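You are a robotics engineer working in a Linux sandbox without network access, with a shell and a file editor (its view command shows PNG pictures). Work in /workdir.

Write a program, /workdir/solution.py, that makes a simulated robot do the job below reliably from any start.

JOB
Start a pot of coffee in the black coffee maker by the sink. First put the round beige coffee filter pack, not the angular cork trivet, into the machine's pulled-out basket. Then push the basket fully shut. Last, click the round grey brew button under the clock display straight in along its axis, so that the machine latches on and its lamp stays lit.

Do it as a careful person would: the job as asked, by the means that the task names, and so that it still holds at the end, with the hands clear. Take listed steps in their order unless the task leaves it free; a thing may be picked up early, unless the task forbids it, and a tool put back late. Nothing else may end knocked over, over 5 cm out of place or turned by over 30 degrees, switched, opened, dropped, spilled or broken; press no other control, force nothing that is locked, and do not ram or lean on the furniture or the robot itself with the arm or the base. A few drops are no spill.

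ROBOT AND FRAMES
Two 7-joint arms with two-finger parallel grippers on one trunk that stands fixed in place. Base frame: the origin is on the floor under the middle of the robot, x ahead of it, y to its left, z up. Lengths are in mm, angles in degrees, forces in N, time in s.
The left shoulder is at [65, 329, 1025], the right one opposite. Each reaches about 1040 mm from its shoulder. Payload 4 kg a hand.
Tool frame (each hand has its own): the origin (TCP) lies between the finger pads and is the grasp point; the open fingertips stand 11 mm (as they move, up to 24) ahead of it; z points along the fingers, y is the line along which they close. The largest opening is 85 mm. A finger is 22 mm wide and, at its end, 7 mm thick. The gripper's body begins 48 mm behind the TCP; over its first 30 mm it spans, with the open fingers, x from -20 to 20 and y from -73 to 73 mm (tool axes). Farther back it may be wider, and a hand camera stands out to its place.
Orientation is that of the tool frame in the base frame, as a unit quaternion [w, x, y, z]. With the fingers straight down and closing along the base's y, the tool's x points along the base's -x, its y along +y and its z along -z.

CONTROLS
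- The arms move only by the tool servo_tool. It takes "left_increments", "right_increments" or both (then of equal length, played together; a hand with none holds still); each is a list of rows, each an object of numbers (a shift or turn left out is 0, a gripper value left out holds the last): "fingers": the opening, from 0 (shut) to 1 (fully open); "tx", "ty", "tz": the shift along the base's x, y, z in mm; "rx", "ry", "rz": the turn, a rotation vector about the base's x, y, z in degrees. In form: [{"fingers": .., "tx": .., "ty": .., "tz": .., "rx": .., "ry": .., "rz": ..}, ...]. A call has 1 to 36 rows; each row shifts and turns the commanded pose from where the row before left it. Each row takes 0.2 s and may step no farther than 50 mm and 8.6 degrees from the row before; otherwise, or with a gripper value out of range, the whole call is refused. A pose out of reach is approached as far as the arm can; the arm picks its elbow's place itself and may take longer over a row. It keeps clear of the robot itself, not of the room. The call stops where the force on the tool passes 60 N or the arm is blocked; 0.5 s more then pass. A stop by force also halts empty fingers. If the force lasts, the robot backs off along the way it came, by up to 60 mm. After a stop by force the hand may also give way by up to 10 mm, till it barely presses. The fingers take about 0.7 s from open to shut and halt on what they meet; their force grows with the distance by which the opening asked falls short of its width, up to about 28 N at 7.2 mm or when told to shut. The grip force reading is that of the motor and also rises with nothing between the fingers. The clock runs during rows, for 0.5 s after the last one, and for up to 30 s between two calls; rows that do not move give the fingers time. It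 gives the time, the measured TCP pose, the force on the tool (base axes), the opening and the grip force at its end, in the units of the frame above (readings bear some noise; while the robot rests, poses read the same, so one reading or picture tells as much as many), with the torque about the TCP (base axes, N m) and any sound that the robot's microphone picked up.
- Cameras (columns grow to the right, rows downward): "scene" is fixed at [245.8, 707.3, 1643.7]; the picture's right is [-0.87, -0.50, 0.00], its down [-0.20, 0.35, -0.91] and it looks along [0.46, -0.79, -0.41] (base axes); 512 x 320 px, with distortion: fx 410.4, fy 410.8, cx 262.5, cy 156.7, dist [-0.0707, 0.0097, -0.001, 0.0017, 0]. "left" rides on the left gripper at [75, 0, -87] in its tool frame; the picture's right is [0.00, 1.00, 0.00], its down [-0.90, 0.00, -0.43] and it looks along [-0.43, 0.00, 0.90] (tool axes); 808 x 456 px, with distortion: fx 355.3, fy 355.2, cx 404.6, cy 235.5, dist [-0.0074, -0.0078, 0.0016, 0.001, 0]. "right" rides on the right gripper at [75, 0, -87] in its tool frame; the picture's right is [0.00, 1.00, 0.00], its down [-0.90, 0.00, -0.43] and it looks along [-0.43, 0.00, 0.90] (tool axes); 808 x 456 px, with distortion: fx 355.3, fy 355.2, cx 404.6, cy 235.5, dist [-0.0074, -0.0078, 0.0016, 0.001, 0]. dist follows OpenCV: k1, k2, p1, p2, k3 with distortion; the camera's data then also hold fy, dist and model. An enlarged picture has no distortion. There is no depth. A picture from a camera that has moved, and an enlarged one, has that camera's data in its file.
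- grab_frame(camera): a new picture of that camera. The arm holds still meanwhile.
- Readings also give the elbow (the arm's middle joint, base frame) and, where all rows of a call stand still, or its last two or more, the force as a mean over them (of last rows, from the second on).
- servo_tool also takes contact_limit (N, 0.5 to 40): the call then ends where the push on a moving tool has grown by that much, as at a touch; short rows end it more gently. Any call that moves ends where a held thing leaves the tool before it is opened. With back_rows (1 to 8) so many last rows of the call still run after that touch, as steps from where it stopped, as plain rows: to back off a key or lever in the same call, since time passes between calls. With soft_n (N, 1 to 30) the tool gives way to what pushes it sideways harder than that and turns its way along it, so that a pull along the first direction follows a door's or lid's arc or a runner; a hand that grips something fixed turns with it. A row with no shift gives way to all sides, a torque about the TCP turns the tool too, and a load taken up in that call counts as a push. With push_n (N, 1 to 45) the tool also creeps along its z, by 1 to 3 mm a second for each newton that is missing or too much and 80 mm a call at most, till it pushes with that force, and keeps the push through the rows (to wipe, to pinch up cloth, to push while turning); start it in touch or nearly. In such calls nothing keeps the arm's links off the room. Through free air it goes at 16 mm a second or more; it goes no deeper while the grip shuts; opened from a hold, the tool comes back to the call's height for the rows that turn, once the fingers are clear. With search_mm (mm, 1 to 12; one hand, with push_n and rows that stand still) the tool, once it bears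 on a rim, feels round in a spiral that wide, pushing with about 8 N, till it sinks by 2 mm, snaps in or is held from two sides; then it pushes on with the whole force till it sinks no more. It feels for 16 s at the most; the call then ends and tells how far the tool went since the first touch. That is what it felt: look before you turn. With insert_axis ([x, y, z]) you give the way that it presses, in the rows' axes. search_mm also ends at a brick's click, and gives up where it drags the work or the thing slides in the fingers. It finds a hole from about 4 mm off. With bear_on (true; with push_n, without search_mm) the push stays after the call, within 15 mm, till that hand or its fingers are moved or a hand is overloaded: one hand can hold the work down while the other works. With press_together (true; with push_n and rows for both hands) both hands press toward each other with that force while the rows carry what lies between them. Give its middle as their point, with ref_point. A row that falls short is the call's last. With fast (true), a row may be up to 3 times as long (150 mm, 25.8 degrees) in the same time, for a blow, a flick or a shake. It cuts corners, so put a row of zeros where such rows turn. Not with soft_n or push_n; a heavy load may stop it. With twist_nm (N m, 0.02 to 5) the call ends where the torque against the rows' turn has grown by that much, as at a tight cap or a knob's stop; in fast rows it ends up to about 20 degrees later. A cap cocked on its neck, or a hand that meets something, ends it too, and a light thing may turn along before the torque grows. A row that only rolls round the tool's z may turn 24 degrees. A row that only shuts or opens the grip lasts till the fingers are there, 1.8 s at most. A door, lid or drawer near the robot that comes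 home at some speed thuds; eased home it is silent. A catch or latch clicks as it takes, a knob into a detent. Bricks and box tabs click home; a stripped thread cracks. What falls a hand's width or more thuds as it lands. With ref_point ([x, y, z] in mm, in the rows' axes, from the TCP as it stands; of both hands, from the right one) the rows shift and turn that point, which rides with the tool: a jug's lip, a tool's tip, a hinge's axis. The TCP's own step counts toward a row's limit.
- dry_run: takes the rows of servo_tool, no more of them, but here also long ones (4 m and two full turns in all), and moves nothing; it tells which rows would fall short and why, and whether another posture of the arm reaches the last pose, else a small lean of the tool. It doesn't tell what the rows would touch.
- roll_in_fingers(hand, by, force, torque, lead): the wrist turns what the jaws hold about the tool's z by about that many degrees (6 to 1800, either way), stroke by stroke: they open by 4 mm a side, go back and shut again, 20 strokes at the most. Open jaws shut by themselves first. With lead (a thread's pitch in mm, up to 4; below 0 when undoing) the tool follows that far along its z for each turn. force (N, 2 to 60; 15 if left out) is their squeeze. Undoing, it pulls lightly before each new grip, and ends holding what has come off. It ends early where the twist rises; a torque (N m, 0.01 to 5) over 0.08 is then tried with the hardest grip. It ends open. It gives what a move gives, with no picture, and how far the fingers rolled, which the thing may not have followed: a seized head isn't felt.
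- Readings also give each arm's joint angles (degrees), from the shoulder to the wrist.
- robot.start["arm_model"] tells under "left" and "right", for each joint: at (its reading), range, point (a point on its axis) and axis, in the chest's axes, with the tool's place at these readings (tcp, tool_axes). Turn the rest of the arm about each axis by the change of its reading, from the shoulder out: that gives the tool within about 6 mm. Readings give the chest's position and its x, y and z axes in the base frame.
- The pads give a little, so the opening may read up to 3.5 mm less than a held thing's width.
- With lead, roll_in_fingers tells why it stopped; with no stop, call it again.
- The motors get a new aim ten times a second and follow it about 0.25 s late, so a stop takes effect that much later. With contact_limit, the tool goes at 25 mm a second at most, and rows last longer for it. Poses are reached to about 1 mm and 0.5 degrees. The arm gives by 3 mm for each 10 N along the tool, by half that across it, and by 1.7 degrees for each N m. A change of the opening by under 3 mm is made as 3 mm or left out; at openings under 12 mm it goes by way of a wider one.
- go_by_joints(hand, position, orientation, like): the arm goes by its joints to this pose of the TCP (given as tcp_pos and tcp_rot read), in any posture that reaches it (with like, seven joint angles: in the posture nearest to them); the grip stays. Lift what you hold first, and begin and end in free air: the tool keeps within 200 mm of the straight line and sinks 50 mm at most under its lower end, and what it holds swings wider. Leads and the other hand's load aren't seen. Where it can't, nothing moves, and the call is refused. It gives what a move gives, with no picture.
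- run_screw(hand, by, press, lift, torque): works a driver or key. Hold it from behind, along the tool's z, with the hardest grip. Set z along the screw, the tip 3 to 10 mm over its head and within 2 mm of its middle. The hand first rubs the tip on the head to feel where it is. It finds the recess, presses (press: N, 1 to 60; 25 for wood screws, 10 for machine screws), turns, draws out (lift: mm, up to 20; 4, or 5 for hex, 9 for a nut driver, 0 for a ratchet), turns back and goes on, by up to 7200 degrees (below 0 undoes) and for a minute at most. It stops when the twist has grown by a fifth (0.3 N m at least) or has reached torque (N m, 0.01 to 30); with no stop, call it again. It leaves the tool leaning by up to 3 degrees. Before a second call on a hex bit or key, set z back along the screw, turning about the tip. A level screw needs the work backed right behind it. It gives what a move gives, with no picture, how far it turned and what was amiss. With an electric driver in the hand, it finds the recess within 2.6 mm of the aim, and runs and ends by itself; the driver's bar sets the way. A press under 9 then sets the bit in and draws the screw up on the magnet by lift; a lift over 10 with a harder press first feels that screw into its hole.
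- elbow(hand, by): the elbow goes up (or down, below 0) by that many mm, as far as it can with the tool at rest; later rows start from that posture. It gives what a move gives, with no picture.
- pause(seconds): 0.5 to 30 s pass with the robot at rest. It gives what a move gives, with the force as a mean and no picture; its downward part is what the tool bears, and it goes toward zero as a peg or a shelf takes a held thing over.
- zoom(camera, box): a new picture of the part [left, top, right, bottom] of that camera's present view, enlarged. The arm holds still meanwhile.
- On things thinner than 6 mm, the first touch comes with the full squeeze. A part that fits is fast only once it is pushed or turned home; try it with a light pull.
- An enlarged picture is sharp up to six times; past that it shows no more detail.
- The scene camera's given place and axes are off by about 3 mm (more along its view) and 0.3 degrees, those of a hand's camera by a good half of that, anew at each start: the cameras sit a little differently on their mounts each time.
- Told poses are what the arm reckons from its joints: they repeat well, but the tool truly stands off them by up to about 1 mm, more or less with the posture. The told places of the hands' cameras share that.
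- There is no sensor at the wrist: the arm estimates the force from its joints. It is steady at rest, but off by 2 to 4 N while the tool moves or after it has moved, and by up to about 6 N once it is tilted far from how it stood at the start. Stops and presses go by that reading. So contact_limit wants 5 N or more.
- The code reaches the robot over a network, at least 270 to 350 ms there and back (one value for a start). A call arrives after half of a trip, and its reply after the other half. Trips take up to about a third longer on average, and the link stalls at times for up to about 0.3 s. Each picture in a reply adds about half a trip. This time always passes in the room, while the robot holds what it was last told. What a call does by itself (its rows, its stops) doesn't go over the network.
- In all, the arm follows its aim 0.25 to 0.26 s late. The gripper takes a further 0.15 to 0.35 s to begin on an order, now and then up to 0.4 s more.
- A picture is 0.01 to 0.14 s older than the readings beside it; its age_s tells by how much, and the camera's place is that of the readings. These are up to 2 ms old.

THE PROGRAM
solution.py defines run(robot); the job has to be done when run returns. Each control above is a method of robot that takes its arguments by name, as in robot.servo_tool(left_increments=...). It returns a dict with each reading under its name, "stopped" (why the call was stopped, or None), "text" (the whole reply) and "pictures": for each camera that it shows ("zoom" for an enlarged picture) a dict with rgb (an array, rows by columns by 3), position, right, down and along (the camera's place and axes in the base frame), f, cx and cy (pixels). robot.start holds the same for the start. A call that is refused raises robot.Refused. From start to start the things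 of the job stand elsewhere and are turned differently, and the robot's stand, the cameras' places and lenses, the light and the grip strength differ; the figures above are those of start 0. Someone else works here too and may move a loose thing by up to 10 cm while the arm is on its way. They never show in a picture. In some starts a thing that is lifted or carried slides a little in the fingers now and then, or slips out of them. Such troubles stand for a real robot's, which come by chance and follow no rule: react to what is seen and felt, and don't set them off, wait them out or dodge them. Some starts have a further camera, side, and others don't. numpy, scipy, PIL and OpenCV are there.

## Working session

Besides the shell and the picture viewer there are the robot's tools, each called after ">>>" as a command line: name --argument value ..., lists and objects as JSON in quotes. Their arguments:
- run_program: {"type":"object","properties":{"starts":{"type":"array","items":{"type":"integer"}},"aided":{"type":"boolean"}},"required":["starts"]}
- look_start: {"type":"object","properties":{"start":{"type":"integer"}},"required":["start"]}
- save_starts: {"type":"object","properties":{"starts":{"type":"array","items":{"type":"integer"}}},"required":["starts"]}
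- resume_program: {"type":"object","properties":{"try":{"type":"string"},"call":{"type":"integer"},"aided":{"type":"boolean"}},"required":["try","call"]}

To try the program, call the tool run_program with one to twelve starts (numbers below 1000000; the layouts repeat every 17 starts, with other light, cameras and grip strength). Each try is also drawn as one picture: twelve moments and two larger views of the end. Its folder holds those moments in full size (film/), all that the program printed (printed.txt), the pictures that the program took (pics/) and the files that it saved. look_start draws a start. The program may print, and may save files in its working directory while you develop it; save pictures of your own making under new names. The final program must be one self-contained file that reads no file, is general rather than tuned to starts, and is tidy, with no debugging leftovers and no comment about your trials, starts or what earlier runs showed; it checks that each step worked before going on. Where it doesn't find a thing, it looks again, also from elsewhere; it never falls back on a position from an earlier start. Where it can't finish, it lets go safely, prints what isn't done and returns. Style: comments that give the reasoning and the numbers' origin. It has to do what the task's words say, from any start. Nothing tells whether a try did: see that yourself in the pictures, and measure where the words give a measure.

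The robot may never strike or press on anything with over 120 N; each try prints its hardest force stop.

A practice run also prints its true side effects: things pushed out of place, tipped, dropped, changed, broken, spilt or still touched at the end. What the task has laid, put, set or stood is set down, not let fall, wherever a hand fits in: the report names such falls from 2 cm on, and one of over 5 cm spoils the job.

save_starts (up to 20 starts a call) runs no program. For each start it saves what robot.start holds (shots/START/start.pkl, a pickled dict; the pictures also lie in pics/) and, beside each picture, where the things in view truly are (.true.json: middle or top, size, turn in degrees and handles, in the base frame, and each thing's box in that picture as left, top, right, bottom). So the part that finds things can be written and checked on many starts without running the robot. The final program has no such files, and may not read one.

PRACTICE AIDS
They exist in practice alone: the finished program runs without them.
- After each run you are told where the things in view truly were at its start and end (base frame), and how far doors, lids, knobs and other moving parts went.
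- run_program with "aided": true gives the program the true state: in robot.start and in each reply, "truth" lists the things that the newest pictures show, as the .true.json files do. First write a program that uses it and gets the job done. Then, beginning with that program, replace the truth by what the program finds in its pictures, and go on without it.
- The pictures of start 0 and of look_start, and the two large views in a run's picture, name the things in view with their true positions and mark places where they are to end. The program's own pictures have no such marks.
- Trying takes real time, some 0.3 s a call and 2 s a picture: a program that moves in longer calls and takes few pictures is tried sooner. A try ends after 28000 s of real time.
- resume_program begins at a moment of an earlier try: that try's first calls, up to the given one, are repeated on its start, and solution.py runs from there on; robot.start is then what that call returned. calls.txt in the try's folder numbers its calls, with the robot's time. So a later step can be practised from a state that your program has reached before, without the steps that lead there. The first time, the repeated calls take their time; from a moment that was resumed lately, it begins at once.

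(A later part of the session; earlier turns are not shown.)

View /workdir/dev/lamps033.png

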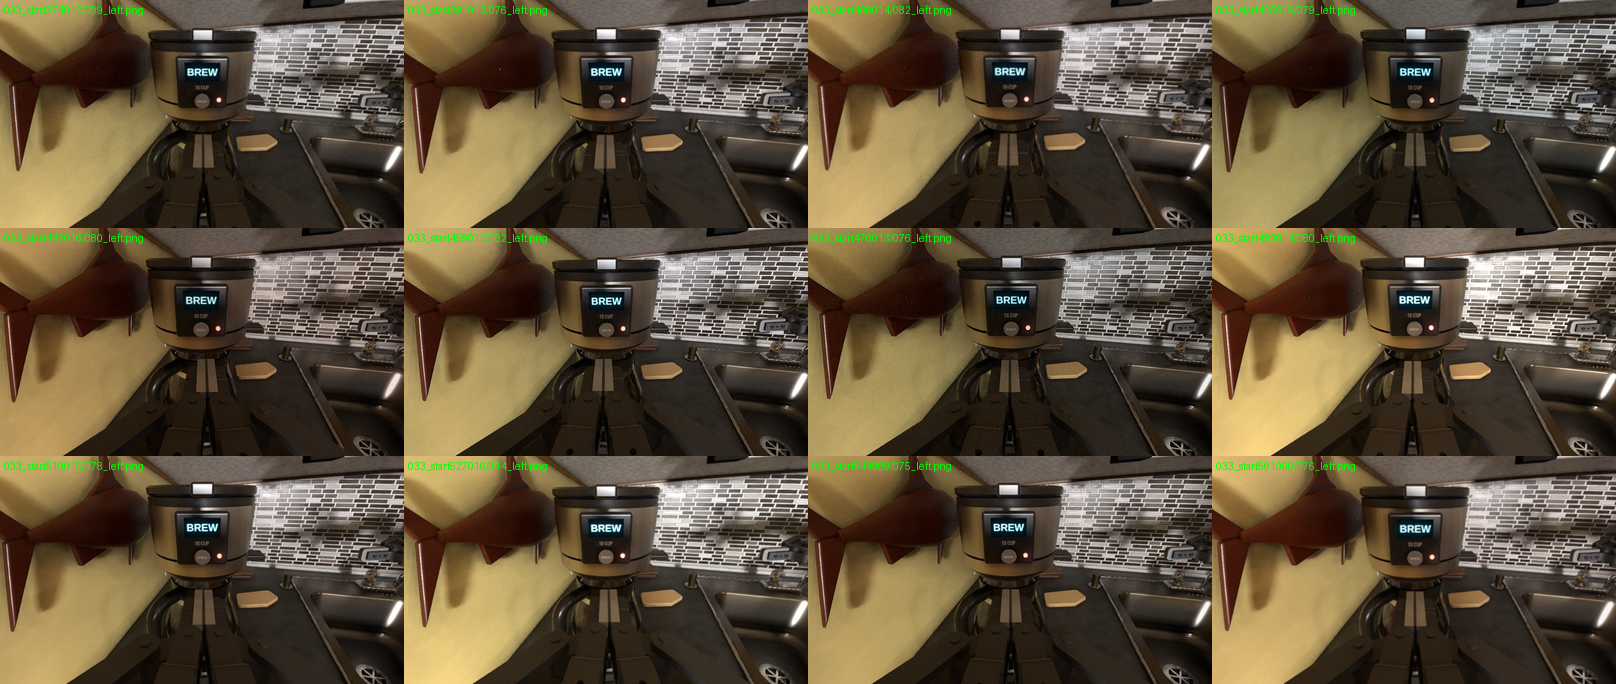

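View /workdir/dev/slip527016.png

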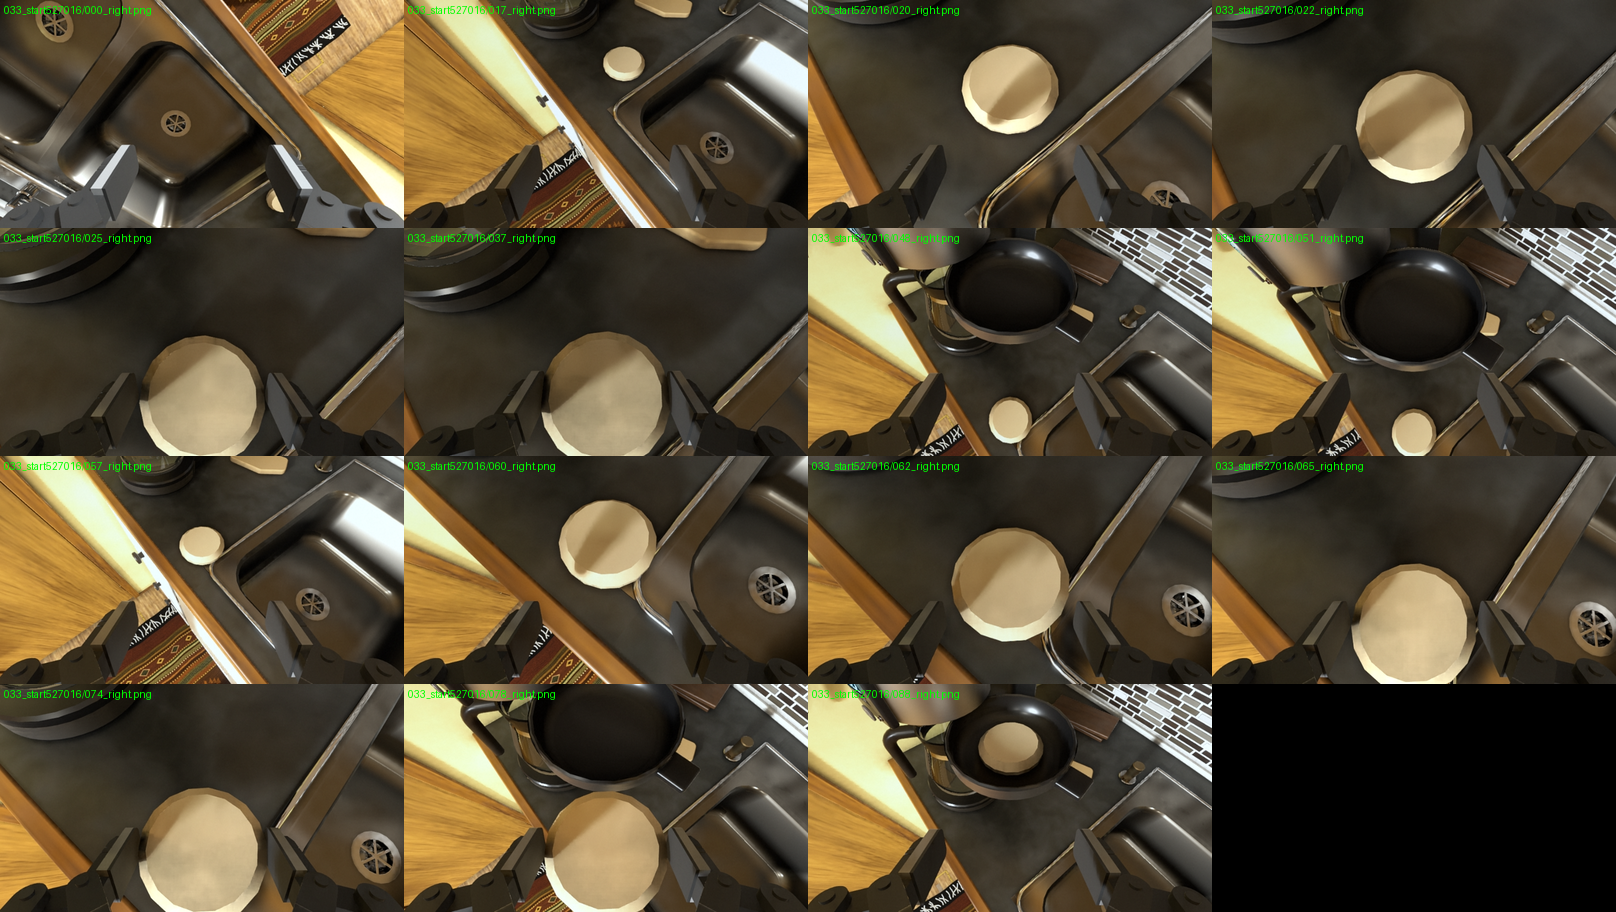

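View /workdir/runs/033_start527016/film.png

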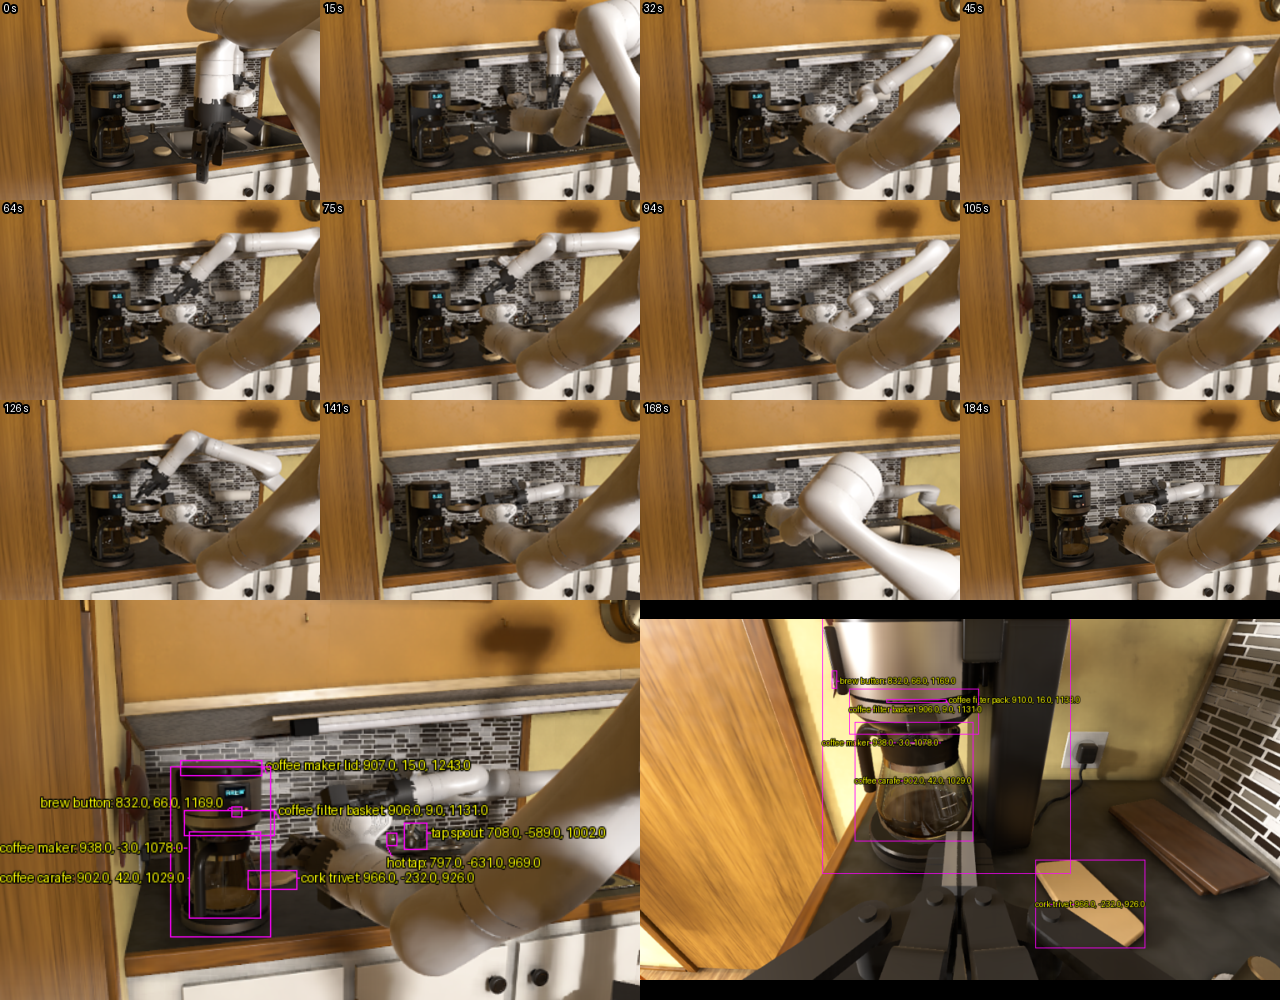

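View /workdir/dev/touch323009.png

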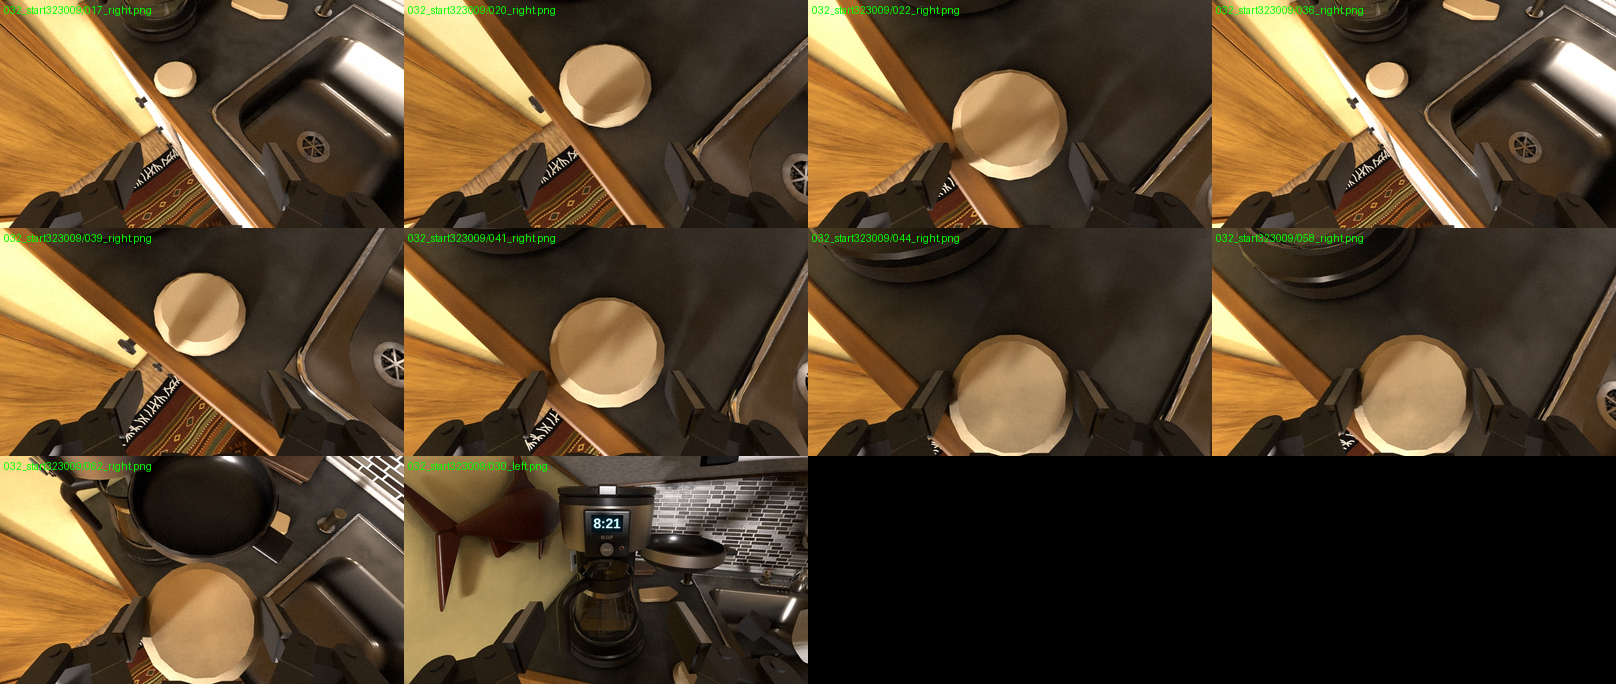

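```bash
cd /workdir && wc -l solution.py && sed -n 1,420p solution.py
```

```text
872 solution.py
"""Start a pot of coffee: filter pack into the basket, basket shut, brew button.

The left hand's camera measures the machine, the right hand fetches the pack
and pushes the basket home, and the left hand, which faces the control panel,
presses the button. Every place comes from this run's pictures; the constants
are the shapes of the things and of the hand. Lengths in mm, angles in degrees.
"""
from collections import namedtuple

import cv2
import numpy as np
from scipy.ndimage import map_coordinates, maximum_filter
from scipy.spatial.transform import Rotation

UP = np.array([0.0, 0.0, 1.0])

# The machine's shape, measured by triangulation with the hand cameras.
BUTTON_RADIUS = 9.4
CLOCK_ABOVE_BUTTON = 35.0
LAMP_RIGHT_OF_BUTTON = 21.0
PANEL_BEHIND_BUTTON = 4.0       # the clock and the lamp lie this far behind its face
AXIS_BEHIND_BUTTON = 94.0       # upright axis of the head, the shut basket and the carafe
BUTTON_ABOVE_COUNTER = 249.0
RIM_BELOW_BUTTON = 15.3
BASKET_RADIUS = 78.0            # also that of the head's lower edge
SEAM = 2.5                      # the dark gap between that edge and the rim
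PANEL_HALF_WIDTH = 36.0
BAND_HEIGHT = 19.5              # the metal band that runs round the basket under its rim
BASKET_DEPTH = 31.0
BASKET_TRAVEL = 140.0
TAB_REACH = 107.0               # from the basket's middle to the end of its tab
TAB_BELOW_RIM = 15.0

# The pack is a puck with chamfered faces, widest along a low band at mid-height.
PACK_RADIUS = 41.8
PACK_HEIGHT = 20.0
PACK_BAND = 6.0

# The hand. Its camera always rides on top, where it is clear of the counter.
JAWS = 85.0
SHUT_TIP = 24.0                 # shut fingertips ahead of the TCP
CORNER_DROP = 15.0              # lowest corner of a slanted open finger under the TCP
PACK_FOOT = 17.0                # underside of a freshly gripped pack under the TCP
WRIST_BEHIND = 310.0
WRIST_REACH = 718.0             # 1040 mm of reach less the hand, and a little bend left
RIGHT_SHOULDER = np.array([65.0, -329.0, 1025.0])
HAND_BALLS = np.array(          # x, y, z in the tool frame and radius: the open hand's bulk
    [[0, side * y, z, r] for side in (-1, 1)
     for y, z, r in ((46, 0, 12), (50, -22, 14), (56, -48, 20), (42, -75, 26))]
    + [[82, 0, -99, 22]]
    + [[58, y, -151, 24] for y in (-30, 0, 30)]
    + [[0, 0, z, 46] for z in range(-110, -351, -30)], float)

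# The pack rises to the rim this far from the basket's middle: both radii and 15 mm.
LIFT_DISTANCE = 135.0
# Fingers point this far left of the button's axis while they carry the pack. That
# keeps the hand between the head and the tab, and the wrist before the wall cabinet.
CARRY_ANGLE = 39.0
# The force estimate wanders by up to 4 N in motion, so a touch needs more than that.
TOUCH = 6.0
# Force limits for one push after another, till it works. The first bottoms the button
# (about 4 N) whatever the estimate's error, and stays under the 12 N that shift the machine.
PUSHES = (10, 14, 20, 28)
ATTEMPTS = 10


class Trouble(Exception):
    """A step did not work."""


def direction(heading):
    """The level unit vector at this angle from the base's x."""
    return np.array([np.cos(np.radians(heading)), np.sin(np.radians(heading)), 0.0])


def bearing(vector):
    return np.degrees(np.arctan2(vector[1], vector[0]))


def level(point, z):
    return np.array([point[0], point[1], z])


def aim(heading, pitch):
    """Fingers along the heading and pitched down, closing level, camera on top."""
    sin, cos = np.sin(np.radians(pitch)), np.cos(np.radians(pitch))
    z = cos * direction(heading) - sin * UP
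    x = sin * direction(heading) + cos * UP
    return Rotation.from_matrix(np.column_stack([x, np.cross(z, x), z]))


# ---------------------------------------------------------------- seeing

class View:
    """A picture with its camera model and the part that the fingers hide."""

    def __init__(self, picture, fingers=()):
        self.rgb = cv2.GaussianBlur(picture["rgb"].astype(np.float32), (0, 0), 0.8)
        # Steps in the logarithm don't depend on exposure, colour cast or shadow.
        self.tone = np.log(self.rgb + 12)
        self.eye = np.array(picture["position"], float)
        self.axes = np.array([picture[k] for k in ("right", "down", "along")], float)
        self.focal = np.array([picture["f"], picture.get("fy", picture["f"])])
        self.centre = np.array([picture["cx"], picture["cy"]])
        self.dist = np.array(picture.get("dist", np.zeros(5)), float)
        self.free = np.ones(self.rgb.shape[:2], np.uint8)
        for corners in fingers:
            hull = cv2.convexHull(np.round(self.pixels(corners)).astype(np.int32))
            cv2.fillConvexPoly(self.free, hull, 0)

    def pixels(self, points):
        x, y, z = np.moveaxis((points - self.eye) @ self.axes.T, -1, 0)
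        # The clamps put what lies behind or far beside the lens outside the picture.
        x, y = (np.clip(c / np.maximum(z, 1e-3), -1.6, 1.6) for c in (x, y))
        k1, k2, p1, p2, k3 = self.dist
        r2 = x * x + y * y
        radial = 1 + r2 * (k1 + r2 * (k2 + r2 * k3))
        u = x * radial + 2 * p1 * x * y + p2 * (r2 + 2 * x * x)
        v = y * radial + 2 * p2 * x * y + p1 * (r2 + 2 * y * y)
        return np.stack([u, v], -1) * self.focal + self.centre

    def ray(self, pixel):
        flat = (np.array(pixel, float) - self.centre) / self.focal
        x, y = cv2.undistortPoints(flat.reshape(1, 1, 2), np.eye(3), self.dist).ravel()
        ray = np.array([x, y, 1.0]) @ self.axes
        return ray / np.linalg.norm(ray)

    def sample(self, image, points, order=1):
        """The image's three channels at these places; NaN where they can't be seen."""
        where = np.moveaxis(self.pixels(points), -1, 0)[::-1]
        values = np.stack([map_coordinates(image[..., c], where, order=order) for c in range(3)], -1)
        values[map_coordinates(self.free, where, order=0) == 0] = np.nan
        return values

    def colour(self, points):
        """Median colour of those places that can be seen."""
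        values = self.sample(self.rgb, points)
        values = values[~np.isnan(values[:, 0])]
        return np.median(values, axis=0) if len(values) else np.zeros(3)


def circle(count, first=(1, 0, 0), second=(0, 1, 0)):
    """Unit spokes and tangents of a circle in the plane of two axes."""
    angles = np.linspace(0, 2 * np.pi, count, endpoint=False)[:, None]
    first, second = np.array(first, float), np.array(second, float)
    return (np.cos(angles) * first + np.sin(angles) * second,
            np.cos(angles) * second - np.sin(angles) * first)


def facing(spokes, to_eye):
    """Which spokes of the basket or the head end on its near side, short of the grazing ones."""
    return spokes @ to_eye > BASKET_RADIUS + 0.03 * np.linalg.norm(to_eye)


# An outline gives, for a camera at to_eye from a thing's middle, points on the edges of
# its bright part, the tangents there, and the directions from bright to dark.

def pack_outline(to_eye):
    spokes, tangents = circle(72)
    # Where the band faces the camera its lower edge bounds the pack, elsewhere its upper.
    height = np.where(spokes @ to_eye > PACK_RADIUS, -PACK_BAND / 2, PACK_BAND / 2)
    return PACK_RADIUS * spokes + height[:, None] * UP, tangents, spokes


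def band_outline(to_eye):
    """Both edges of the near side of the basket's band, from the rim's middle."""
    spokes, tangents = circle(90)
    near = facing(spokes, to_eye)
    top, ups = BASKET_RADIUS * spokes[near], np.tile(UP, (near.sum(), 1))
    return (np.vstack([top, top - BAND_HEIGHT * UP]), np.vstack([tangents[near]] * 2),
            np.vstack([ups, -ups]))


def head_outline(heading):
    """The head's lower edge on both sides of the panel, from the shut rim's middle."""
    spokes, tangents = circle(180)
    beside = np.abs(BASKET_RADIUS * spokes @ direction(heading + 90)) > PANEL_HALF_WIDTH

    def outline(to_eye):
        seen = beside & facing(spokes, to_eye)
        return BASKET_RADIUS * spokes[seen] + SEAM * UP, tangents[seen], np.tile(-UP, (seen.sum(), 1))
    return outline


def button_outline(heading):
    spokes, tangents = circle(36, direction(heading + 90), UP)
    return lambda to_eye: (BUTTON_RADIUS * spokes, tangents, spokes)


def grid(centre, spans, step):
    """Places round the centre, as an array indexed by x, y and z."""
    steps = [np.arange(-(span // step), span // step + 1) * step for span in spans]
    return centre + np.stack(np.meshgrid(*steps, indexing="ij"), -1)


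def likely_places(views, outline, places, gap, count=1):
    """The places of a grid where the outline best parts bright from dark, best first."""
    score = np.zeros(places.shape[:-1])
    middle = places.reshape(-1, 3).mean(axis=0)
    for view in views:
        points, _, outward = outline(view.eye - middle)
        for point, out in zip(points[::2], outward[::2]):
            inner, outer = (view.sample(view.tone, places + point + s * gap * out, 0) for s in (-1, 1))
            # Each point's say is capped, so that a few strong edges can't outvote the shape.
            score += np.nan_to_num(np.clip((inner - outer).mean(axis=-1), -0.2, 0.45))
    peaks = score == maximum_filter(score, 7)
    return places[peaks][np.argsort(-score[peaks])[:count]]


Fit = namedtuple("Fit", "centre support seen")


def fit_outline(views, outline, centre, reach, known=()):
    """Move an outline onto the pictures' edges, except along the known directions.

    Tells what share of its visible part lies on an edge, and what share is visible.
    """
    centre = np.array(centre, float)
    for span in (reach, reach, reach / 2, 2.0, 2.0):
        offsets = np.arange(-span - 1, span + 1.01, 0.25)
        normals, misses, strengths, visible = [], [], [], []
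        for view in views:
            points, tangents, outward = outline(view.eye - centre)
            profile = view.sample(view.tone, centre + points[:, None] + outward[:, None] * offsets[:, None])
            visible.append(~np.isnan(profile).any(axis=(1, 2)))
            # The fall over 2 mm in the best channel: red against the counter, blue against wood.
            fall = np.nan_to_num(profile[:, :-8] - profile[:, 8:]).max(axis=-1)
            # An edge holds the outline's point to the plane through the eye and the tangent.
            normal = np.cross(tangents, centre + points - view.eye)
            normal /= np.linalg.norm(normal, axis=1, keepdims=True)
            normals.append(normal)
            misses.append(offsets[4:-4][fall.argmax(axis=1)] * (normal * outward).sum(axis=1))
            strengths.append(fall.max(axis=1))
        normals, misses, strengths, visible = map(np.concatenate, (normals, misses, strengths, visible))
        edge = visible & (strengths > 0.12)
        if edge.sum() < 10:
            return Fit(centre, 0.0, visible.mean())
        stiffness = 0.02 * np.eye(3) + sum(1e4 * np.outer(k, k) for k in known)
        shift = np.zeros(3)
        for scale in np.geomspace(span, 0.7, 8):
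            weighted = normals.T * edge / (1 + ((misses - normals @ shift) / scale) ** 2) ** 2
            shift = np.linalg.solve(weighted @ normals + stiffness, weighted @ misses)
        centre += shift
    on_edge = edge & (np.abs(misses - normals @ shift) < 1.0)
    return Fit(centre, on_edge.sum() / visible.sum(), visible.mean())


def find_clock(view):
    """The ray to the middle of the clock, the only strongly cyan thing, or None."""
    red, green, blue = np.moveaxis(view.rgb, -1, 0)
    # Cyan beyond what a camera's cast gives to white, blurred till the digits form one blob.
    glow = cv2.GaussianBlur(np.maximum(np.minimum(green, blue) - 1.1 * red, 0), (0, 0), 5)
    if glow.max() < 2:
        return None
    _, labels = cv2.connectedComponents((glow > 0.3 * glow.max()).astype(np.uint8))
    # The digits outshine their glow, and their box is centred whatever the time.
    light = np.where(labels == labels.flat[glow.argmax()], blue, 0)
    rows, columns = np.nonzero(light > 0.7 * light.max())
    return view.ray([(columns.min() + columns.max()) / 2, (rows.min() + rows.max()) / 2])


def crossing(eyes, rays):
    """The point nearest to all rays, and by how much the farthest misses it."""
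    across = [np.eye(3) - np.outer(ray, ray) for ray in rays]
    point = np.linalg.lstsq(sum(across), sum(a @ e for a, e in zip(across, eyes)), rcond=None)[0]
    return point, max(np.linalg.norm(a @ (point - e)) for a, e in zip(across, eyes))


def find_pack(view, near, span, drops=(0,), least_support=0.62):
    """The pack's middle within span of a place, or of those lower by the drops, or None.

    The trivet has the same colour, but its straight sides fit half a circle at best.
    """
    spokes, _ = circle(12)
    top = np.vstack([r * spokes for r in (10, 20, 28)]) + PACK_HEIGHT / 2 * UP
    # Fingers hide up to two thirds of it, too much to tell it from the trivet in a wide search.
    least_seen = 0.4 if span > 40 else 0.33
    # Where the chamfer is in shade a far-reaching fit may snap to the top face's edge instead,
    # so a short-reaching one from the expected place competes with those from the likely places.
    seeds = [(near, 3.0)]
    for drop in drops:
        places = grid(near - drop * UP, (span, span, 0), 4.0)
        seeds += [(place, 7.0) for place in likely_places([view], pack_outline, places, 5.0, 5)]
    best = None
    for place, reach in seeds:
        fit = fit_outline([view], pack_outline, place, reach)
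        red, green, blue = view.colour(fit.centre + top)
        beige = red > 60 and red > 0.95 * green and green > 0.95 * blue and blue > 0.22 * red
        if beige and fit.support > least_support and fit.seen > least_seen and abs(fit.centre[2] - place[2]) < 30:
            best, least_support = fit.centre, fit.support
    return best


class Machine:
    """Where the coffee maker stands, from its button and its basket's rim."""

    def __init__(self, button, basket):
        self.button = button
        # The basket slides square to the button's axis, so the two fix the machine's turn.
        span = (basket - button)[:2]
        self.opening = np.sqrt(max(span @ span - AXIS_BEHIND_BUTTON ** 2, 0))
        self.heading = bearing(span) + np.degrees(np.arctan2(self.opening, AXIS_BEHIND_BUTTON))
        self.counter = button[2] - BUTTON_ABOVE_COUNTER

    @property
    def inward(self):
        return direction(self.heading)

    @property
    def shutward(self):
        return direction(self.heading + 90)

    @property
    def axis(self):
        """Where the rim's middle is when the basket is shut."""
        return self.button + AXIS_BEHIND_BUTTON * self.inward - RIM_BELOW_BUTTON * UP

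    @property
    def basket(self):
        return self.axis - self.opening * self.shutward

    def clearance(self, position, rotation):
        """Distance from the open hand to the machine, taken as upright cylinders."""
        axis = self.axis
        rim = self.basket[2]
        solids = ((axis, 88, self.counter, rim + 100),                           # base, carafe, head
                  (axis + 115 * self.inward, 70, self.counter, rim + 100),       # water tower
                  (self.basket, 80, rim - 21, rim),                              # band
                  (self.basket, 60, rim - 45, rim),                              # bowl
                  (self.basket - 92 * self.shutward, 23, rim - 22, rim - 10))    # tab
        balls = position + rotation.apply(HAND_BALLS[:, :3])
        gaps = [np.hypot(np.maximum(np.linalg.norm((balls - centre)[:, :2], axis=1) - radius, 0),
                         balls[:, 2] - np.clip(balls[:, 2], low, high))
                for centre, radius, low, high in solids]
        return np.min(gaps - HAND_BALLS[:, 3])


# ---------------------------------------------------------------- moving

class Arm:
    def __init__(self, robot, side):
        self.robot, self.side, self.reply = robot, side, robot.start

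    def reading(self, name):
        return self.reply[f"{self.side}_{name}"]

    @property
    def position(self):
        return np.array(self.reading("tcp_pos"), float)

    @property
    def rotation(self):
        return Rotation.from_quat(np.roll(self.reading("tcp_rot"), -1))

    @property
    def heading(self):
        return bearing(self.rotation.apply([0, 1, 0])) + 90

    @property
    def width(self):
        return self.reading("gripper_width")

    @property
    def grip_force(self):
        return self.reading("gripper_force")

    def play(self, rows, **options):
        """Run rows in as few calls as allowed; tells why they stopped, or None."""
        for first in range(0, len(rows), 36):
            self.reply = self.robot.servo_tool(**{f"{self.side}_increments": rows[first:first + 36]}, **options)
            if self.reply["stopped"]:
                break
        return self.reply["stopped"]

    def rows(self, poses, step, fingers=None):
        """Even rows along straight lines through (position, rotation) poses."""
        rows, here, turned = [], self.position, self.rotation
        for position, rotation in poses:
            shift = position - here
            turn = (rotation * turned.inv()).as_rotvec(degrees=True)
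            count = int(max(np.linalg.norm(shift) / step, np.linalg.norm(turn) / 7)) + 1
            row = dict(zip(("tx", "ty", "tz", "rx", "ry", "rz"), (np.r_[shift, turn] / count).tolist()))
            rows += [row if fingers is None else {**row, "fingers": fingers}] * count
            here, turned = position, rotation
        return rows

    def is_at(self, position, rotation, tolerance):
        """Whether the hand is within that many mm of the pose, and half as many degrees."""
        turn = np.degrees((rotation * self.rotation.inv()).magnitude())
        return max(np.linalg.norm(position - self.position), 2 * turn) < tolerance

    def move(self, *poses, step=30.0, fingers=None):
        """Go through free air, and make sure that the hand got there."""
        stopped = self.play(self.rows(poses, step, fingers))
        if not stopped and not self.is_at(*poses[-1], 4):
            stopped = self.play(self.rows(poses[-1:], 10.0))
        if stopped or not self.is_at(*poses[-1], 10):
            raise Trouble(f"the {self.side} hand did not get where it should ({stopped or 'out of reach'})")

    def by_joints(self, position, rotation, **options):
        """Tells whether the robot found a way by joints to the pose; if not, nothing moves."""
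        try:
            self.reply = self.robot.go_by_joints(hand=self.side, position=position.tolist(),
                                                 orientation=np.roll(rotation.as_quat(), 1).tolist(), **options)
        except self.robot.Refused:
            return False
        return True

    def swing(self, position, rotation):
        """Go by joints, through wide free air, into the posture farthest from the joints' limits."""
        middle = np.mean(self.robot.start["arm_model"][self.side]["range"], axis=1).tolist()
        for _ in range(3):
            if self.by_joints(position, rotation, like=middle):
                return
            # No way from here: try again from any posture at the goal, or from part of the way.
            if not self.by_joints(position, rotation):
                rows = self.rows([(position, rotation)], 30.0)
                if self.play(rows[:len(rows) // 3]):
                    raise Trouble(f"the {self.side} hand met something on its way")
        self.move((position, rotation))
```

```bash
cd /workdir && sed -n 420,872p solution.py
```

```text
        self.move((position, rotation))

    def feel(self, position, rotation, step, limit=TOUCH):
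        """Go in short rows, so that a touch ends the move gently; tells whether one did."""
        return bool(self.play(self.rows([(position, rotation)], step), contact_limit=limit))

    def grip(self, opening):
        """Ask for this opening in mm, and outwait the jaws' delay (0.75 s) and the force's first peak."""
        self.play([{"fingers": float(opening / JAWS)}] * 5)

    def look(self):
        picture = self.robot.grab_frame(camera=self.side)["pictures"][self.side]
        # Each finger as two boxes (x, y outward of the pad, z): the tip and its linkage.
        ahead = SHUT_TIP - 13 * (self.width / JAWS) ** 2
        boxes = (((-13, 13), (-1, 14), (ahead + 1, ahead - 40)), ((-18, 18), (0, 45), (ahead - 36, -60)))
        fingers = [self.position + self.rotation.apply(
            [[x, side * (self.width / 2 + y), z] for x in xs for y in ys for z in zs])
            for xs, ys, zs in boxes for side in (-1, 1)]
        return View(picture, fingers)


# ---------------------------------------------------------------- the job

class Job:
    def __init__(self, robot):
        self.robot = robot
        self.left, self.right = Arm(robot, "left"), Arm(robot, "right")
        self.machine = None

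    # -- the machine

    def sight_clock(self):
        """Triangulate the clock from two places in the free air where the left hand starts."""
        left = self.left
        # Far enough out for the elbow to bend no more than it can, and about level with the clock.
        first = left.position + [170, -80, 70]
        left.swing(first, aim(-28, 0))
        for heading, rise in ((-28, 0), (-50, 40), (-5, 40), (-28, -60), (-28, 70)):
            eyes, rays = [], []
            for offset in ([0, 0, rise], [-10, -130, rise]):
                left.move((first + offset, aim(heading, 0)), fingers=1.0)
                view = left.look()
                ray = find_clock(view)
                if ray is not None:
                    eyes.append(view.eye)
                    rays.append(ray)
            if len(rays) == 2:
                clock, miss = crossing(eyes, rays)
                if miss < 6 and 200 < (clock - eyes[0]) @ rays[0] < 900:
                    return clock, bearing(rays[0])
        raise Trouble("the coffee maker's clock is not to be seen")

    def face_panel(self, button, heading, distance, fingers=None):
        """Point the left hand at the button from this far, and look."""
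        self.left.move((button - distance * direction(heading), aim(heading, 0)), fingers=fingers)
        return self.left.look()

    def measure_machine(self):
        clock, sight = self.sight_clock()
        guess = clock - CLOCK_ABOVE_BUTTON * UP - PANEL_BEHIND_BUTTON * direction(sight)
        # Two views some 30 degrees apart give depth about as well as they give direction.
        for distance, sides in ((190, (25, -8)), (150, (15, -15)), (230, (32, 0))):
            views = [self.face_panel(guess, sight + side, distance) for side in sides]
            outline = button_outline(sight)
            place = likely_places(views, outline, grid(guess, (24, 24, 10), 1.5), 2.0)[0]
            button = fit_outline(views, outline, place, 3.0)
            # Seen from the front the basket stands out to the right, somewhere along its travel.
            guess_rim = (button.centre - RIM_BELOW_BUTTON * UP + AXIS_BEHIND_BUTTON * direction(sight)
                         - BASKET_TRAVEL * direction(sight + 90))
            place = likely_places(views, band_outline, grid(guess_rim, (100, 100, 0), 3.0), 3.0)[0]
            basket = fit_outline(views, band_outline, place, 5.0, known=[UP])
            machine = Machine(button.centre, basket.centre)
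            if button.support > 0.5 and basket.support > 0.4 and abs(machine.opening - BASKET_TRAVEL) < 25:
                self.machine = machine
                self.park_left()
                return
        raise Trouble("the brew button and the pulled-out basket could not be made out")

    def park_left(self):
        machine = self.machine
        self.left.move((machine.button - 280 * machine.inward, aim(machine.heading, 0)))

    def measure_panel(self):
        """Measure anew, from straight ahead, the button and how far the basket stands out."""
        machine = self.machine
        turn = Rotation.from_euler("z", machine.heading, degrees=True).as_matrix()
        for distance in (150, 190, 120):
            views = [self.face_panel(machine.button, machine.heading, distance)]
            outline = button_outline(machine.heading)
            places = machine.button + grid(np.zeros(3), (0, 24, 6), 1.5) @ turn.T
            button = fit_outline(views, outline, likely_places(views, outline, places, 2.0)[0], 3.0,
                                 known=[machine.inward])
            if button.support < 0.5:
                continue
            machine.button = button.centre
            # The button fixes the depth and height of head and basket; only their sideways places are free.
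            known = [machine.inward, UP]
            # Each degree of error in the heading would read as 1.6 mm of opening. So take the
            # heading from the head itself, whose edge is sharp once the basket is under it.
            head = fit_outline(views, head_outline(machine.heading), machine.axis, 3.0, known)
            if head.support > 0.7:
                machine.heading = bearing(head.centre - button.centre)
            places = machine.axis - np.arange(-6, BASKET_TRAVEL + 10, 2.0)[:, None] * machine.shutward
            place = likely_places(views, band_outline, places, 2.0)[0]
            # The band's edges run mostly along its travel, so a fit can settle a few mm short.
            basket = max((fit_outline(views, band_outline, place + shift * machine.shutward, 3.0, known)
                          for shift in (0, -6, 6)), key=lambda fit: fit.support)
            if basket.support > 0.3:
                machine.opening = (machine.axis - basket.centre) @ machine.shutward
                return
        raise Trouble("the machine's front could not be made out")

    # -- the pack

    @property
    def carry_heading(self):
        return self.machine.heading + CARRY_ANGLE

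    @property
    def carry_height(self):
        """TCP height at which the pack passes 15 mm over the rim, 46 mm over the floor."""
        return self.machine.basket[2] + PACK_FOOT + 15

    @property
    def carry_pitch(self):
        """As steep as the reach allows: that keeps the knuckles off the basket's rim."""
        above = level(self.machine.basket - 20 * direction(self.carry_heading), self.carry_height)
        for pitch in (48, 45, 42, 39):
            wrist = above - aim(self.carry_heading, pitch).apply([0, 0, WRIST_BEHIND])
            if np.linalg.norm(wrist - RIGHT_SHOULDER) < WRIST_REACH:
                break
        return pitch

    def lift_spot(self, z):
        """Over open counter beside the basket, short of both the sink and the front edge."""
        return level(self.machine.basket - LIFT_DISTANCE * direction(self.carry_heading), z)

    def outside(self, position, heading):
        """The place straight back from this one where the hand is out from under the basket."""
        ahead = direction(heading)
        return position - max((position - self.machine.basket) @ ahead + LIFT_DISTANCE + 10, 0) * ahead

    def withdraw(self):
        """Take the right hand up from what it is at, and back out of the machine's way."""
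        right, machine = self.right, self.machine
        here, rotation = right.position, right.rotation
        if here[2] > machine.basket[2] - BASKET_DEPTH:
            floor = self.carry_height if np.linalg.norm((here - machine.basket)[:2]) < 100 else 0
        else:
            floor = machine.counter + CORNER_DROP + PACK_HEIGHT + 4
            if machine.clearance(level(here, floor), rotation) < 3:
                floor = 0
        raised = level(here, max(here[2], floor))
        for place, step in ((raised, 8.0), (self.outside(raised, right.heading), 20.0)):
            if np.linalg.norm(place - right.position) > 3:
                right.move((place, rotation), step=step)

    def lookout(self, back=310, aside=0, turn=0, pitch=40):
        """A pose from which the right hand's camera overlooks the counter round the basket."""
        place = (self.machine.basket - back * direction(self.carry_heading)
                 + aside * direction(self.carry_heading + 90))
        return level(place, self.machine.counter + 180), aim(self.carry_heading + turn, pitch)

    def unwind(self):
        """Draw the right hand back as far as it gets, and give its arm an easy posture there.

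        Straight moves wind the wrist up toward its limits whenever they pass its stretched pose.
        """
        if self.right.play(self.right.rows([self.lookout()], 30.0)):
            raise Trouble("the right hand met something on its way back")
        self.right.swing(*self.lookout())

    def search_pack(self):
        """Look over the counter, from further places if need be."""
        machine = self.machine
        near = level(machine.basket - 60 * direction(self.carry_heading), machine.counter + PACK_HEIGHT / 2)
        for offsets in ((), (300, -110, 5, 30), (300, 110, -10, 35), (370, 0, 0, 50), (220, -60, -15, 25)):
            self.right.move(self.lookout(*offsets), fingers=1.0)
            view = self.right.look()
            pack = find_pack(view, near, 300)
            if pack is not None:
                # From afar its size tells the distance poorly; the counter's height tells it better.
                ray = pack - view.eye
                return view.eye + ray * (near[2] - view.eye[2]) / ray[2]
        return None

    def plan_grasp(self, pack, attempt):
        """Heading and pitch nearest to the carrying ones that keep the hand off the machine."""
        turns = np.roll([0, -12, 12], -attempt).tolist() + [-24, 24]
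        best = (-np.inf, None, None)
        for pitch in (self.carry_pitch, 40, 32, 26):
            for turn in turns:
                heading = self.carry_heading + turn
                top = level(pack, pack[2] - PACK_HEIGHT / 2 + CORNER_DROP + 22)
                way = np.linspace(top, self.outside(top - 70 * direction(heading), heading), 12)
                room = min(self.machine.clearance(place - dip * UP, aim(heading, pitch))
                           for place in way for dip in (0, 22))
                if room > 8:
                    return heading, pitch
                best = max(best, (room, heading, pitch))
        if best[0] < 0:
            raise Trouble("the pack lies too close to the machine for the hand")
        return best[1:]

    def straddle(self, pack, heading, pitch):
        """Bring the open fingers to both sides of the pack; gives its middle as last seen.

        The pack is only 1 to 5 mm narrower than the open jaws, and a finger that came
        down on its chamfer would jam. So the fingers come down behind its middle and
        slide forward, which centres it. It may be moved meanwhile: look at each stop.
        """
        right, rotation, ahead = self.right, aim(heading, pitch), direction(heading)

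        def spot(back, gap):
            """TCP behind the pack's middle, with the fingers' corners this gap over its foot."""
            return pack - back * ahead + (CORNER_DROP - PACK_HEIGHT / 2 + gap) * UP

        right.move((self.outside(spot(70, 24), heading) + 15 * UP, rotation),
                   (self.outside(spot(70, 24), heading), rotation), (spot(70, 24), rotation), step=20.0)
        # 7 mm clears the sink's rim and still meets the band; each look must confirm the last.
        for back, tolerance in ((32, 15), (0, 5)):
            seen = find_pack(right.look(), pack, 130)
            if seen is None or np.linalg.norm((seen - pack)[:2]) > tolerance:
                raise Trouble("the pack is no longer where it was")
            pack = seen
            if right.feel(spot(back, 7), rotation, 3.0):
                raise Trouble("a finger met something on its way round the pack")
        seen = find_pack(right.look(), pack, 12)
        if seen is None or abs((seen - right.position) @ direction(heading + 90)) > 6:
            raise Trouble("the pack is not between the fingers")
        # The band is low: touch the counter, and grip from just above it.
        pack = level(right.position + ((seen - right.position) @ ahead) * ahead, pack[2])
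        if right.feel(spot(0, -10), rotation, 0.8):
            right.feel(right.position + 2 * UP, rotation, 1.0)
        if right.position[2] > spot(0, 10)[2]:
            raise Trouble("the fingers do not get down beside the pack")
        return seen

    def squeeze(self):
        """Grip the pack lightly: it weighs well under 1 N, and it crumples from about 18 N.

        It is 80 to 84 mm across as it lies, and the force grows by some 3 N with each mm
        that is asked for less. The jaws take no step under 3 mm, so each one starts from open.
        """
        for opening in np.arange(81.0, 71.0, -1.5):
            self.right.grip(opening)
            if self.right.grip_force > 7:
                return
            self.right.grip(JAWS)
        raise Trouble("the fingers missed the pack")

    def holding(self):
        return self.right.width > 70 and self.right.grip_force > 1.2

    def slide(self, gripped):
        """Where the held pack is from the TCP, with its height counted from that at the grip.

        Shade on its chamfer falsifies the height by a few mm, but in both looks alike.
        """
        right = self.right
        origin = right.position + gripped * UP
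        pack = find_pack(right.look(), origin, 16, (0, 8, 16)) if self.holding() else None
        if pack is None:
            raise Trouble("the pack is not held squarely")
        # The grip slackens when the pack turns a flat side to the pads.
        if right.grip_force < 4.5:
            right.grip(right.width - 4)
        return pack - origin

    def let_go(self):
        """Lower a held pack till the basket or the counter bears it, open, and withdraw."""
        right, machine = self.right, self.machine
        rotation, floor = right.rotation, machine.counter
        if self.holding():
            if right.position[2] > machine.counter + 60:
                if np.linalg.norm((right.position - machine.basket)[:2]) < 25:
                    floor = machine.basket[2] - BASKET_DEPTH
                else:
                    self.withdraw()
                    right.move((self.lift_spot(right.position[2]), rotation),
                               (self.lift_spot(floor + 45), rotation), step=20.0)
            # Quickly through the height by which the pack may hang low, then slowly.
            if not right.feel(level(right.position, min(right.position[2], floor + 25)), rotation, 2.0):
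                right.feel(level(right.position, floor + CORNER_DROP - 9), rotation, 0.8)
        right.grip(JAWS)
        self.withdraw()

    def fetch_pack(self, pack, attempt):
        """One go at taking the pack from the counter to just over the basket's floor."""
        right, machine = self.right, self.machine
        heading, pitch = self.plan_grasp(pack, attempt)
        pack = self.straddle(pack, heading, pitch)
        self.squeeze()
        gripped = pack[2] - right.position[2]
        rotation, raised = right.rotation, right.position + 25 * UP
        right.move((raised, rotation), step=6.0)
        # The pads reach only 8 mm under the pack's middle. Down here a new grip costs little.
        if self.slide(gripped)[2] < -8 and attempt < ATTEMPTS - 3:
            raise Trouble("the pack slid down in the fingers")
        right.move((self.outside(raised, heading), rotation),
                   (self.lift_spot(raised[2]), aim(self.carry_heading, pitch)), step=15.0)
        if pitch < self.carry_pitch:
            raise Trouble("the hand is too flat for the basket and has to take the pack anew")
        carried, ahead = aim(self.carry_heading, self.carry_pitch), direction(self.carry_heading)
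        right.move((self.lift_spot(self.carry_height), carried), step=20.0)
        # Carry the pack's own middle to the basket's, higher by as much as it has sunk.
        slide = self.slide(gripped)
        over = level(machine.basket - slide, self.carry_height + np.clip(-slide[2] - 3, 0, 20))
        right.move((self.lift_spot(over[2]), carried), (over - 25 * ahead, carried), (over - 15 * UP, carried),
                   step=15.0)

    def pack_in_basket(self):
        """Look down into the basket: the pack must lie on its floor, under the rim."""
        right, machine = self.right, self.machine
        rest = machine.basket + (PACK_HEIGHT / 2 - BASKET_DEPTH) * UP
        for back, pitch in ((145, 38), (110, 40)):
            place = level(machine.basket - back * direction(self.carry_heading), self.carry_height + 10)
            rotation = aim(self.carry_heading, pitch)
            right.move((level(right.position, place[2]), rotation), (place, rotation))
            # Shade blurs its near edge there, but nothing else in the black basket is beige.
            pack = find_pack(right.look(), rest, 40, least_support=0.45)
            if pack is not None:
                break
        self.withdraw()
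        return pack is not None and np.linalg.norm((pack - rest)[:2]) < 25 and pack[2] < rest[2] + 12

    def reopen_basket(self):
        """The basket runs so lightly that a bump slides it in: draw it out by its wall."""
        right, machine = self.right, self.machine
        self.measure_panel()
        # With less than 45 mm of it out, the fingers don't fit in beside the head.
        if 45 < machine.opening < BASKET_TRAVEL - 10:
            rotation = aim(self.carry_heading, self.carry_pitch)
            hook = machine.basket - 52 * machine.shutward - 8 * UP - rotation.apply([0, 0, SHUT_TIP])
            above = level(hook, self.carry_height + 5)
            right.move((level(right.position, above[2]), rotation),
                       (self.outside(above, self.carry_heading), rotation), (above, rotation), fingers=0.0)
            right.feel(hook, rotation, 1.5)
            right.feel(right.position - (BASKET_TRAVEL - machine.opening + 20) * machine.shutward, rotation, 2.0)
            right.move((level(right.position + 8 * machine.shutward, above[2]), rotation), step=6.0)
            right.move((self.outside(right.position, self.carry_heading), rotation), fingers=1.0)
            self.measure_panel()
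        self.park_left()
        if machine.opening < BASKET_TRAVEL - 15:
            raise Trouble("the basket has slid in and does not come out again")

    def load_pack(self):
        self.right.swing(*self.lookout())
        for attempt in range(ATTEMPTS):
            pack = self.search_pack()
            if pack is None:
                if self.pack_in_basket():
                    return
                raise Trouble("the filter pack is not to be seen")
            try:
                self.fetch_pack(pack, attempt)
            except Trouble as trouble:
                print(f"Trying again: {trouble}.")
                self.let_go()
                self.reopen_basket()
            else:
                self.let_go()
            if self.right.position[2] > self.machine.basket[2] and self.pack_in_basket():
                return
            self.unwind()
        raise Trouble("the filter pack could not be carried to the basket")

    # -- the basket and the button

    def shut_basket(self):
        right, machine = self.right, self.machine
        way = machine.shutward
        # Nearly level and turned a little to the front, the arm stays clear of the wall cabinet.
        rotation = aim(machine.heading + 78, 8)
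        home = machine.axis - TAB_REACH * way - TAB_BELOW_RIM * UP - rotation.apply([0, 0, SHUT_TIP])
        clear = home - (BASKET_TRAVEL + 35) * way
        around = level(machine.basket - 175 * direction(machine.heading + 60), home[2] + 10)
        # Coming from above, the wrist passes its stretched pose on the side that doesn't wind it up.
        self.unwind()
        right.move((self.lift_spot(self.carry_height), aim(self.carry_heading, self.carry_pitch)))
        right.move((around, aim(machine.heading + 60, 18)), (clear, rotation), fingers=0.0)
        # The machine stands loose on the counter, so push no harder than the basket needs.
        for limit in PUSHES:
            right.move((home - (machine.opening + 15) * way, rotation), step=15.0)
            if not (machine.opening > 12 and right.feel(home - 9 * way, rotation, 4.0, limit)):
                right.feel(home + (8 + 0.3 * limit) * way, rotation, 0.6, limit)
            right.move((right.position - 25 * way, rotation), step=6.0)
            stood = machine.button
            self.measure_panel()
            # A shut basket reads within 0.5 mm of zero. If the whole machine gave way, the basket
            # is against a stop: a harder push is of no use, and rough agreement shows that it is home.
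            shoved = (machine.button - stood) @ way > 2.5
            if machine.opening < (3.0 if shoved else 1.5):
                right.move((clear, rotation))
                return
            if shoved:
                break
        raise Trouble(f"the basket still stands out by {machine.opening:.0f} mm")

    def lamp_lit(self, view):
        """The lit lamp shines as brightly as the display's letters; unlit, a quarter as bright."""
        machine = self.machine
        panel = machine.button + PANEL_BEHIND_BUTTON * machine.inward
        patch = np.array([[0, a, b] for a in (-1, 0, 1) for b in (-1, 0, 1)], float)
        patch = Rotation.from_euler("z", machine.heading, degrees=True).apply(patch)
        lamp = max(view.colour(panel - LAMP_RIGHT_OF_BUTTON * machine.shutward + shift + 0.7 * patch)[0]
                   for shift in 1.2 * patch)
        line = panel + CLOCK_ABOVE_BUTTON * UP + np.linspace(-15, 15, 60)[:, None] * machine.shutward
        letters = np.percentile(np.nan_to_num(view.sample(view.rgb, line)[:, 2]), 90)
        return lamp > 0.65 * letters

    def press_button(self):
        left, machine = self.left, self.machine
        rotation = aim(machine.heading, 0)
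        for limit in PUSHES:
            touch = machine.button - SHUT_TIP * machine.inward
            left.move((touch - 30 * machine.inward, rotation), fingers=0.0)
            left.feel(touch - 6 * machine.inward, rotation, 3.0)
            # The button travels 3 mm; its end stop, not the distance, ends the press.
            left.feel(touch + (8 + 0.3 * limit) * machine.inward, rotation, 0.5, limit)
            left.move((touch - 20 * machine.inward, rotation), step=5.0)
            self.face_panel(machine.button, machine.heading, 120, fingers=0.0)
            self.robot.pause(seconds=2)
            if self.lamp_lit(left.look()):
                self.park_left()
                return
            self.measure_panel()
        raise Trouble("the lamp does not stay lit")

    def stand_clear(self):
        """After a failure: set down what is held, and take both hands away."""
        if self.machine is not None:
            for step in (self.let_go, self.park_left):
                try:
                    step()
                except (Trouble, self.robot.Refused) as trouble:
                    print(f"Could not stand clear: {trouble}.")


def run(robot):
    job = Job(robot)
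    steps = [("find the coffee maker", job.measure_machine),
             ("put the filter pack into the basket", job.load_pack),
             ("push the basket shut", job.shut_basket),
             ("switch the machine on", job.press_button)]
    for index, (_, step) in enumerate(steps):
        try:
            step()
        except (Trouble, robot.Refused) as trouble:
            job.stand_clear()
            print(f"Stopped: {trouble}. Not done: {'; '.join(name for name, _ in steps[index:])}.")
            return
    print("The pack is in the basket, the basket is shut and the lamp is lit.")
```

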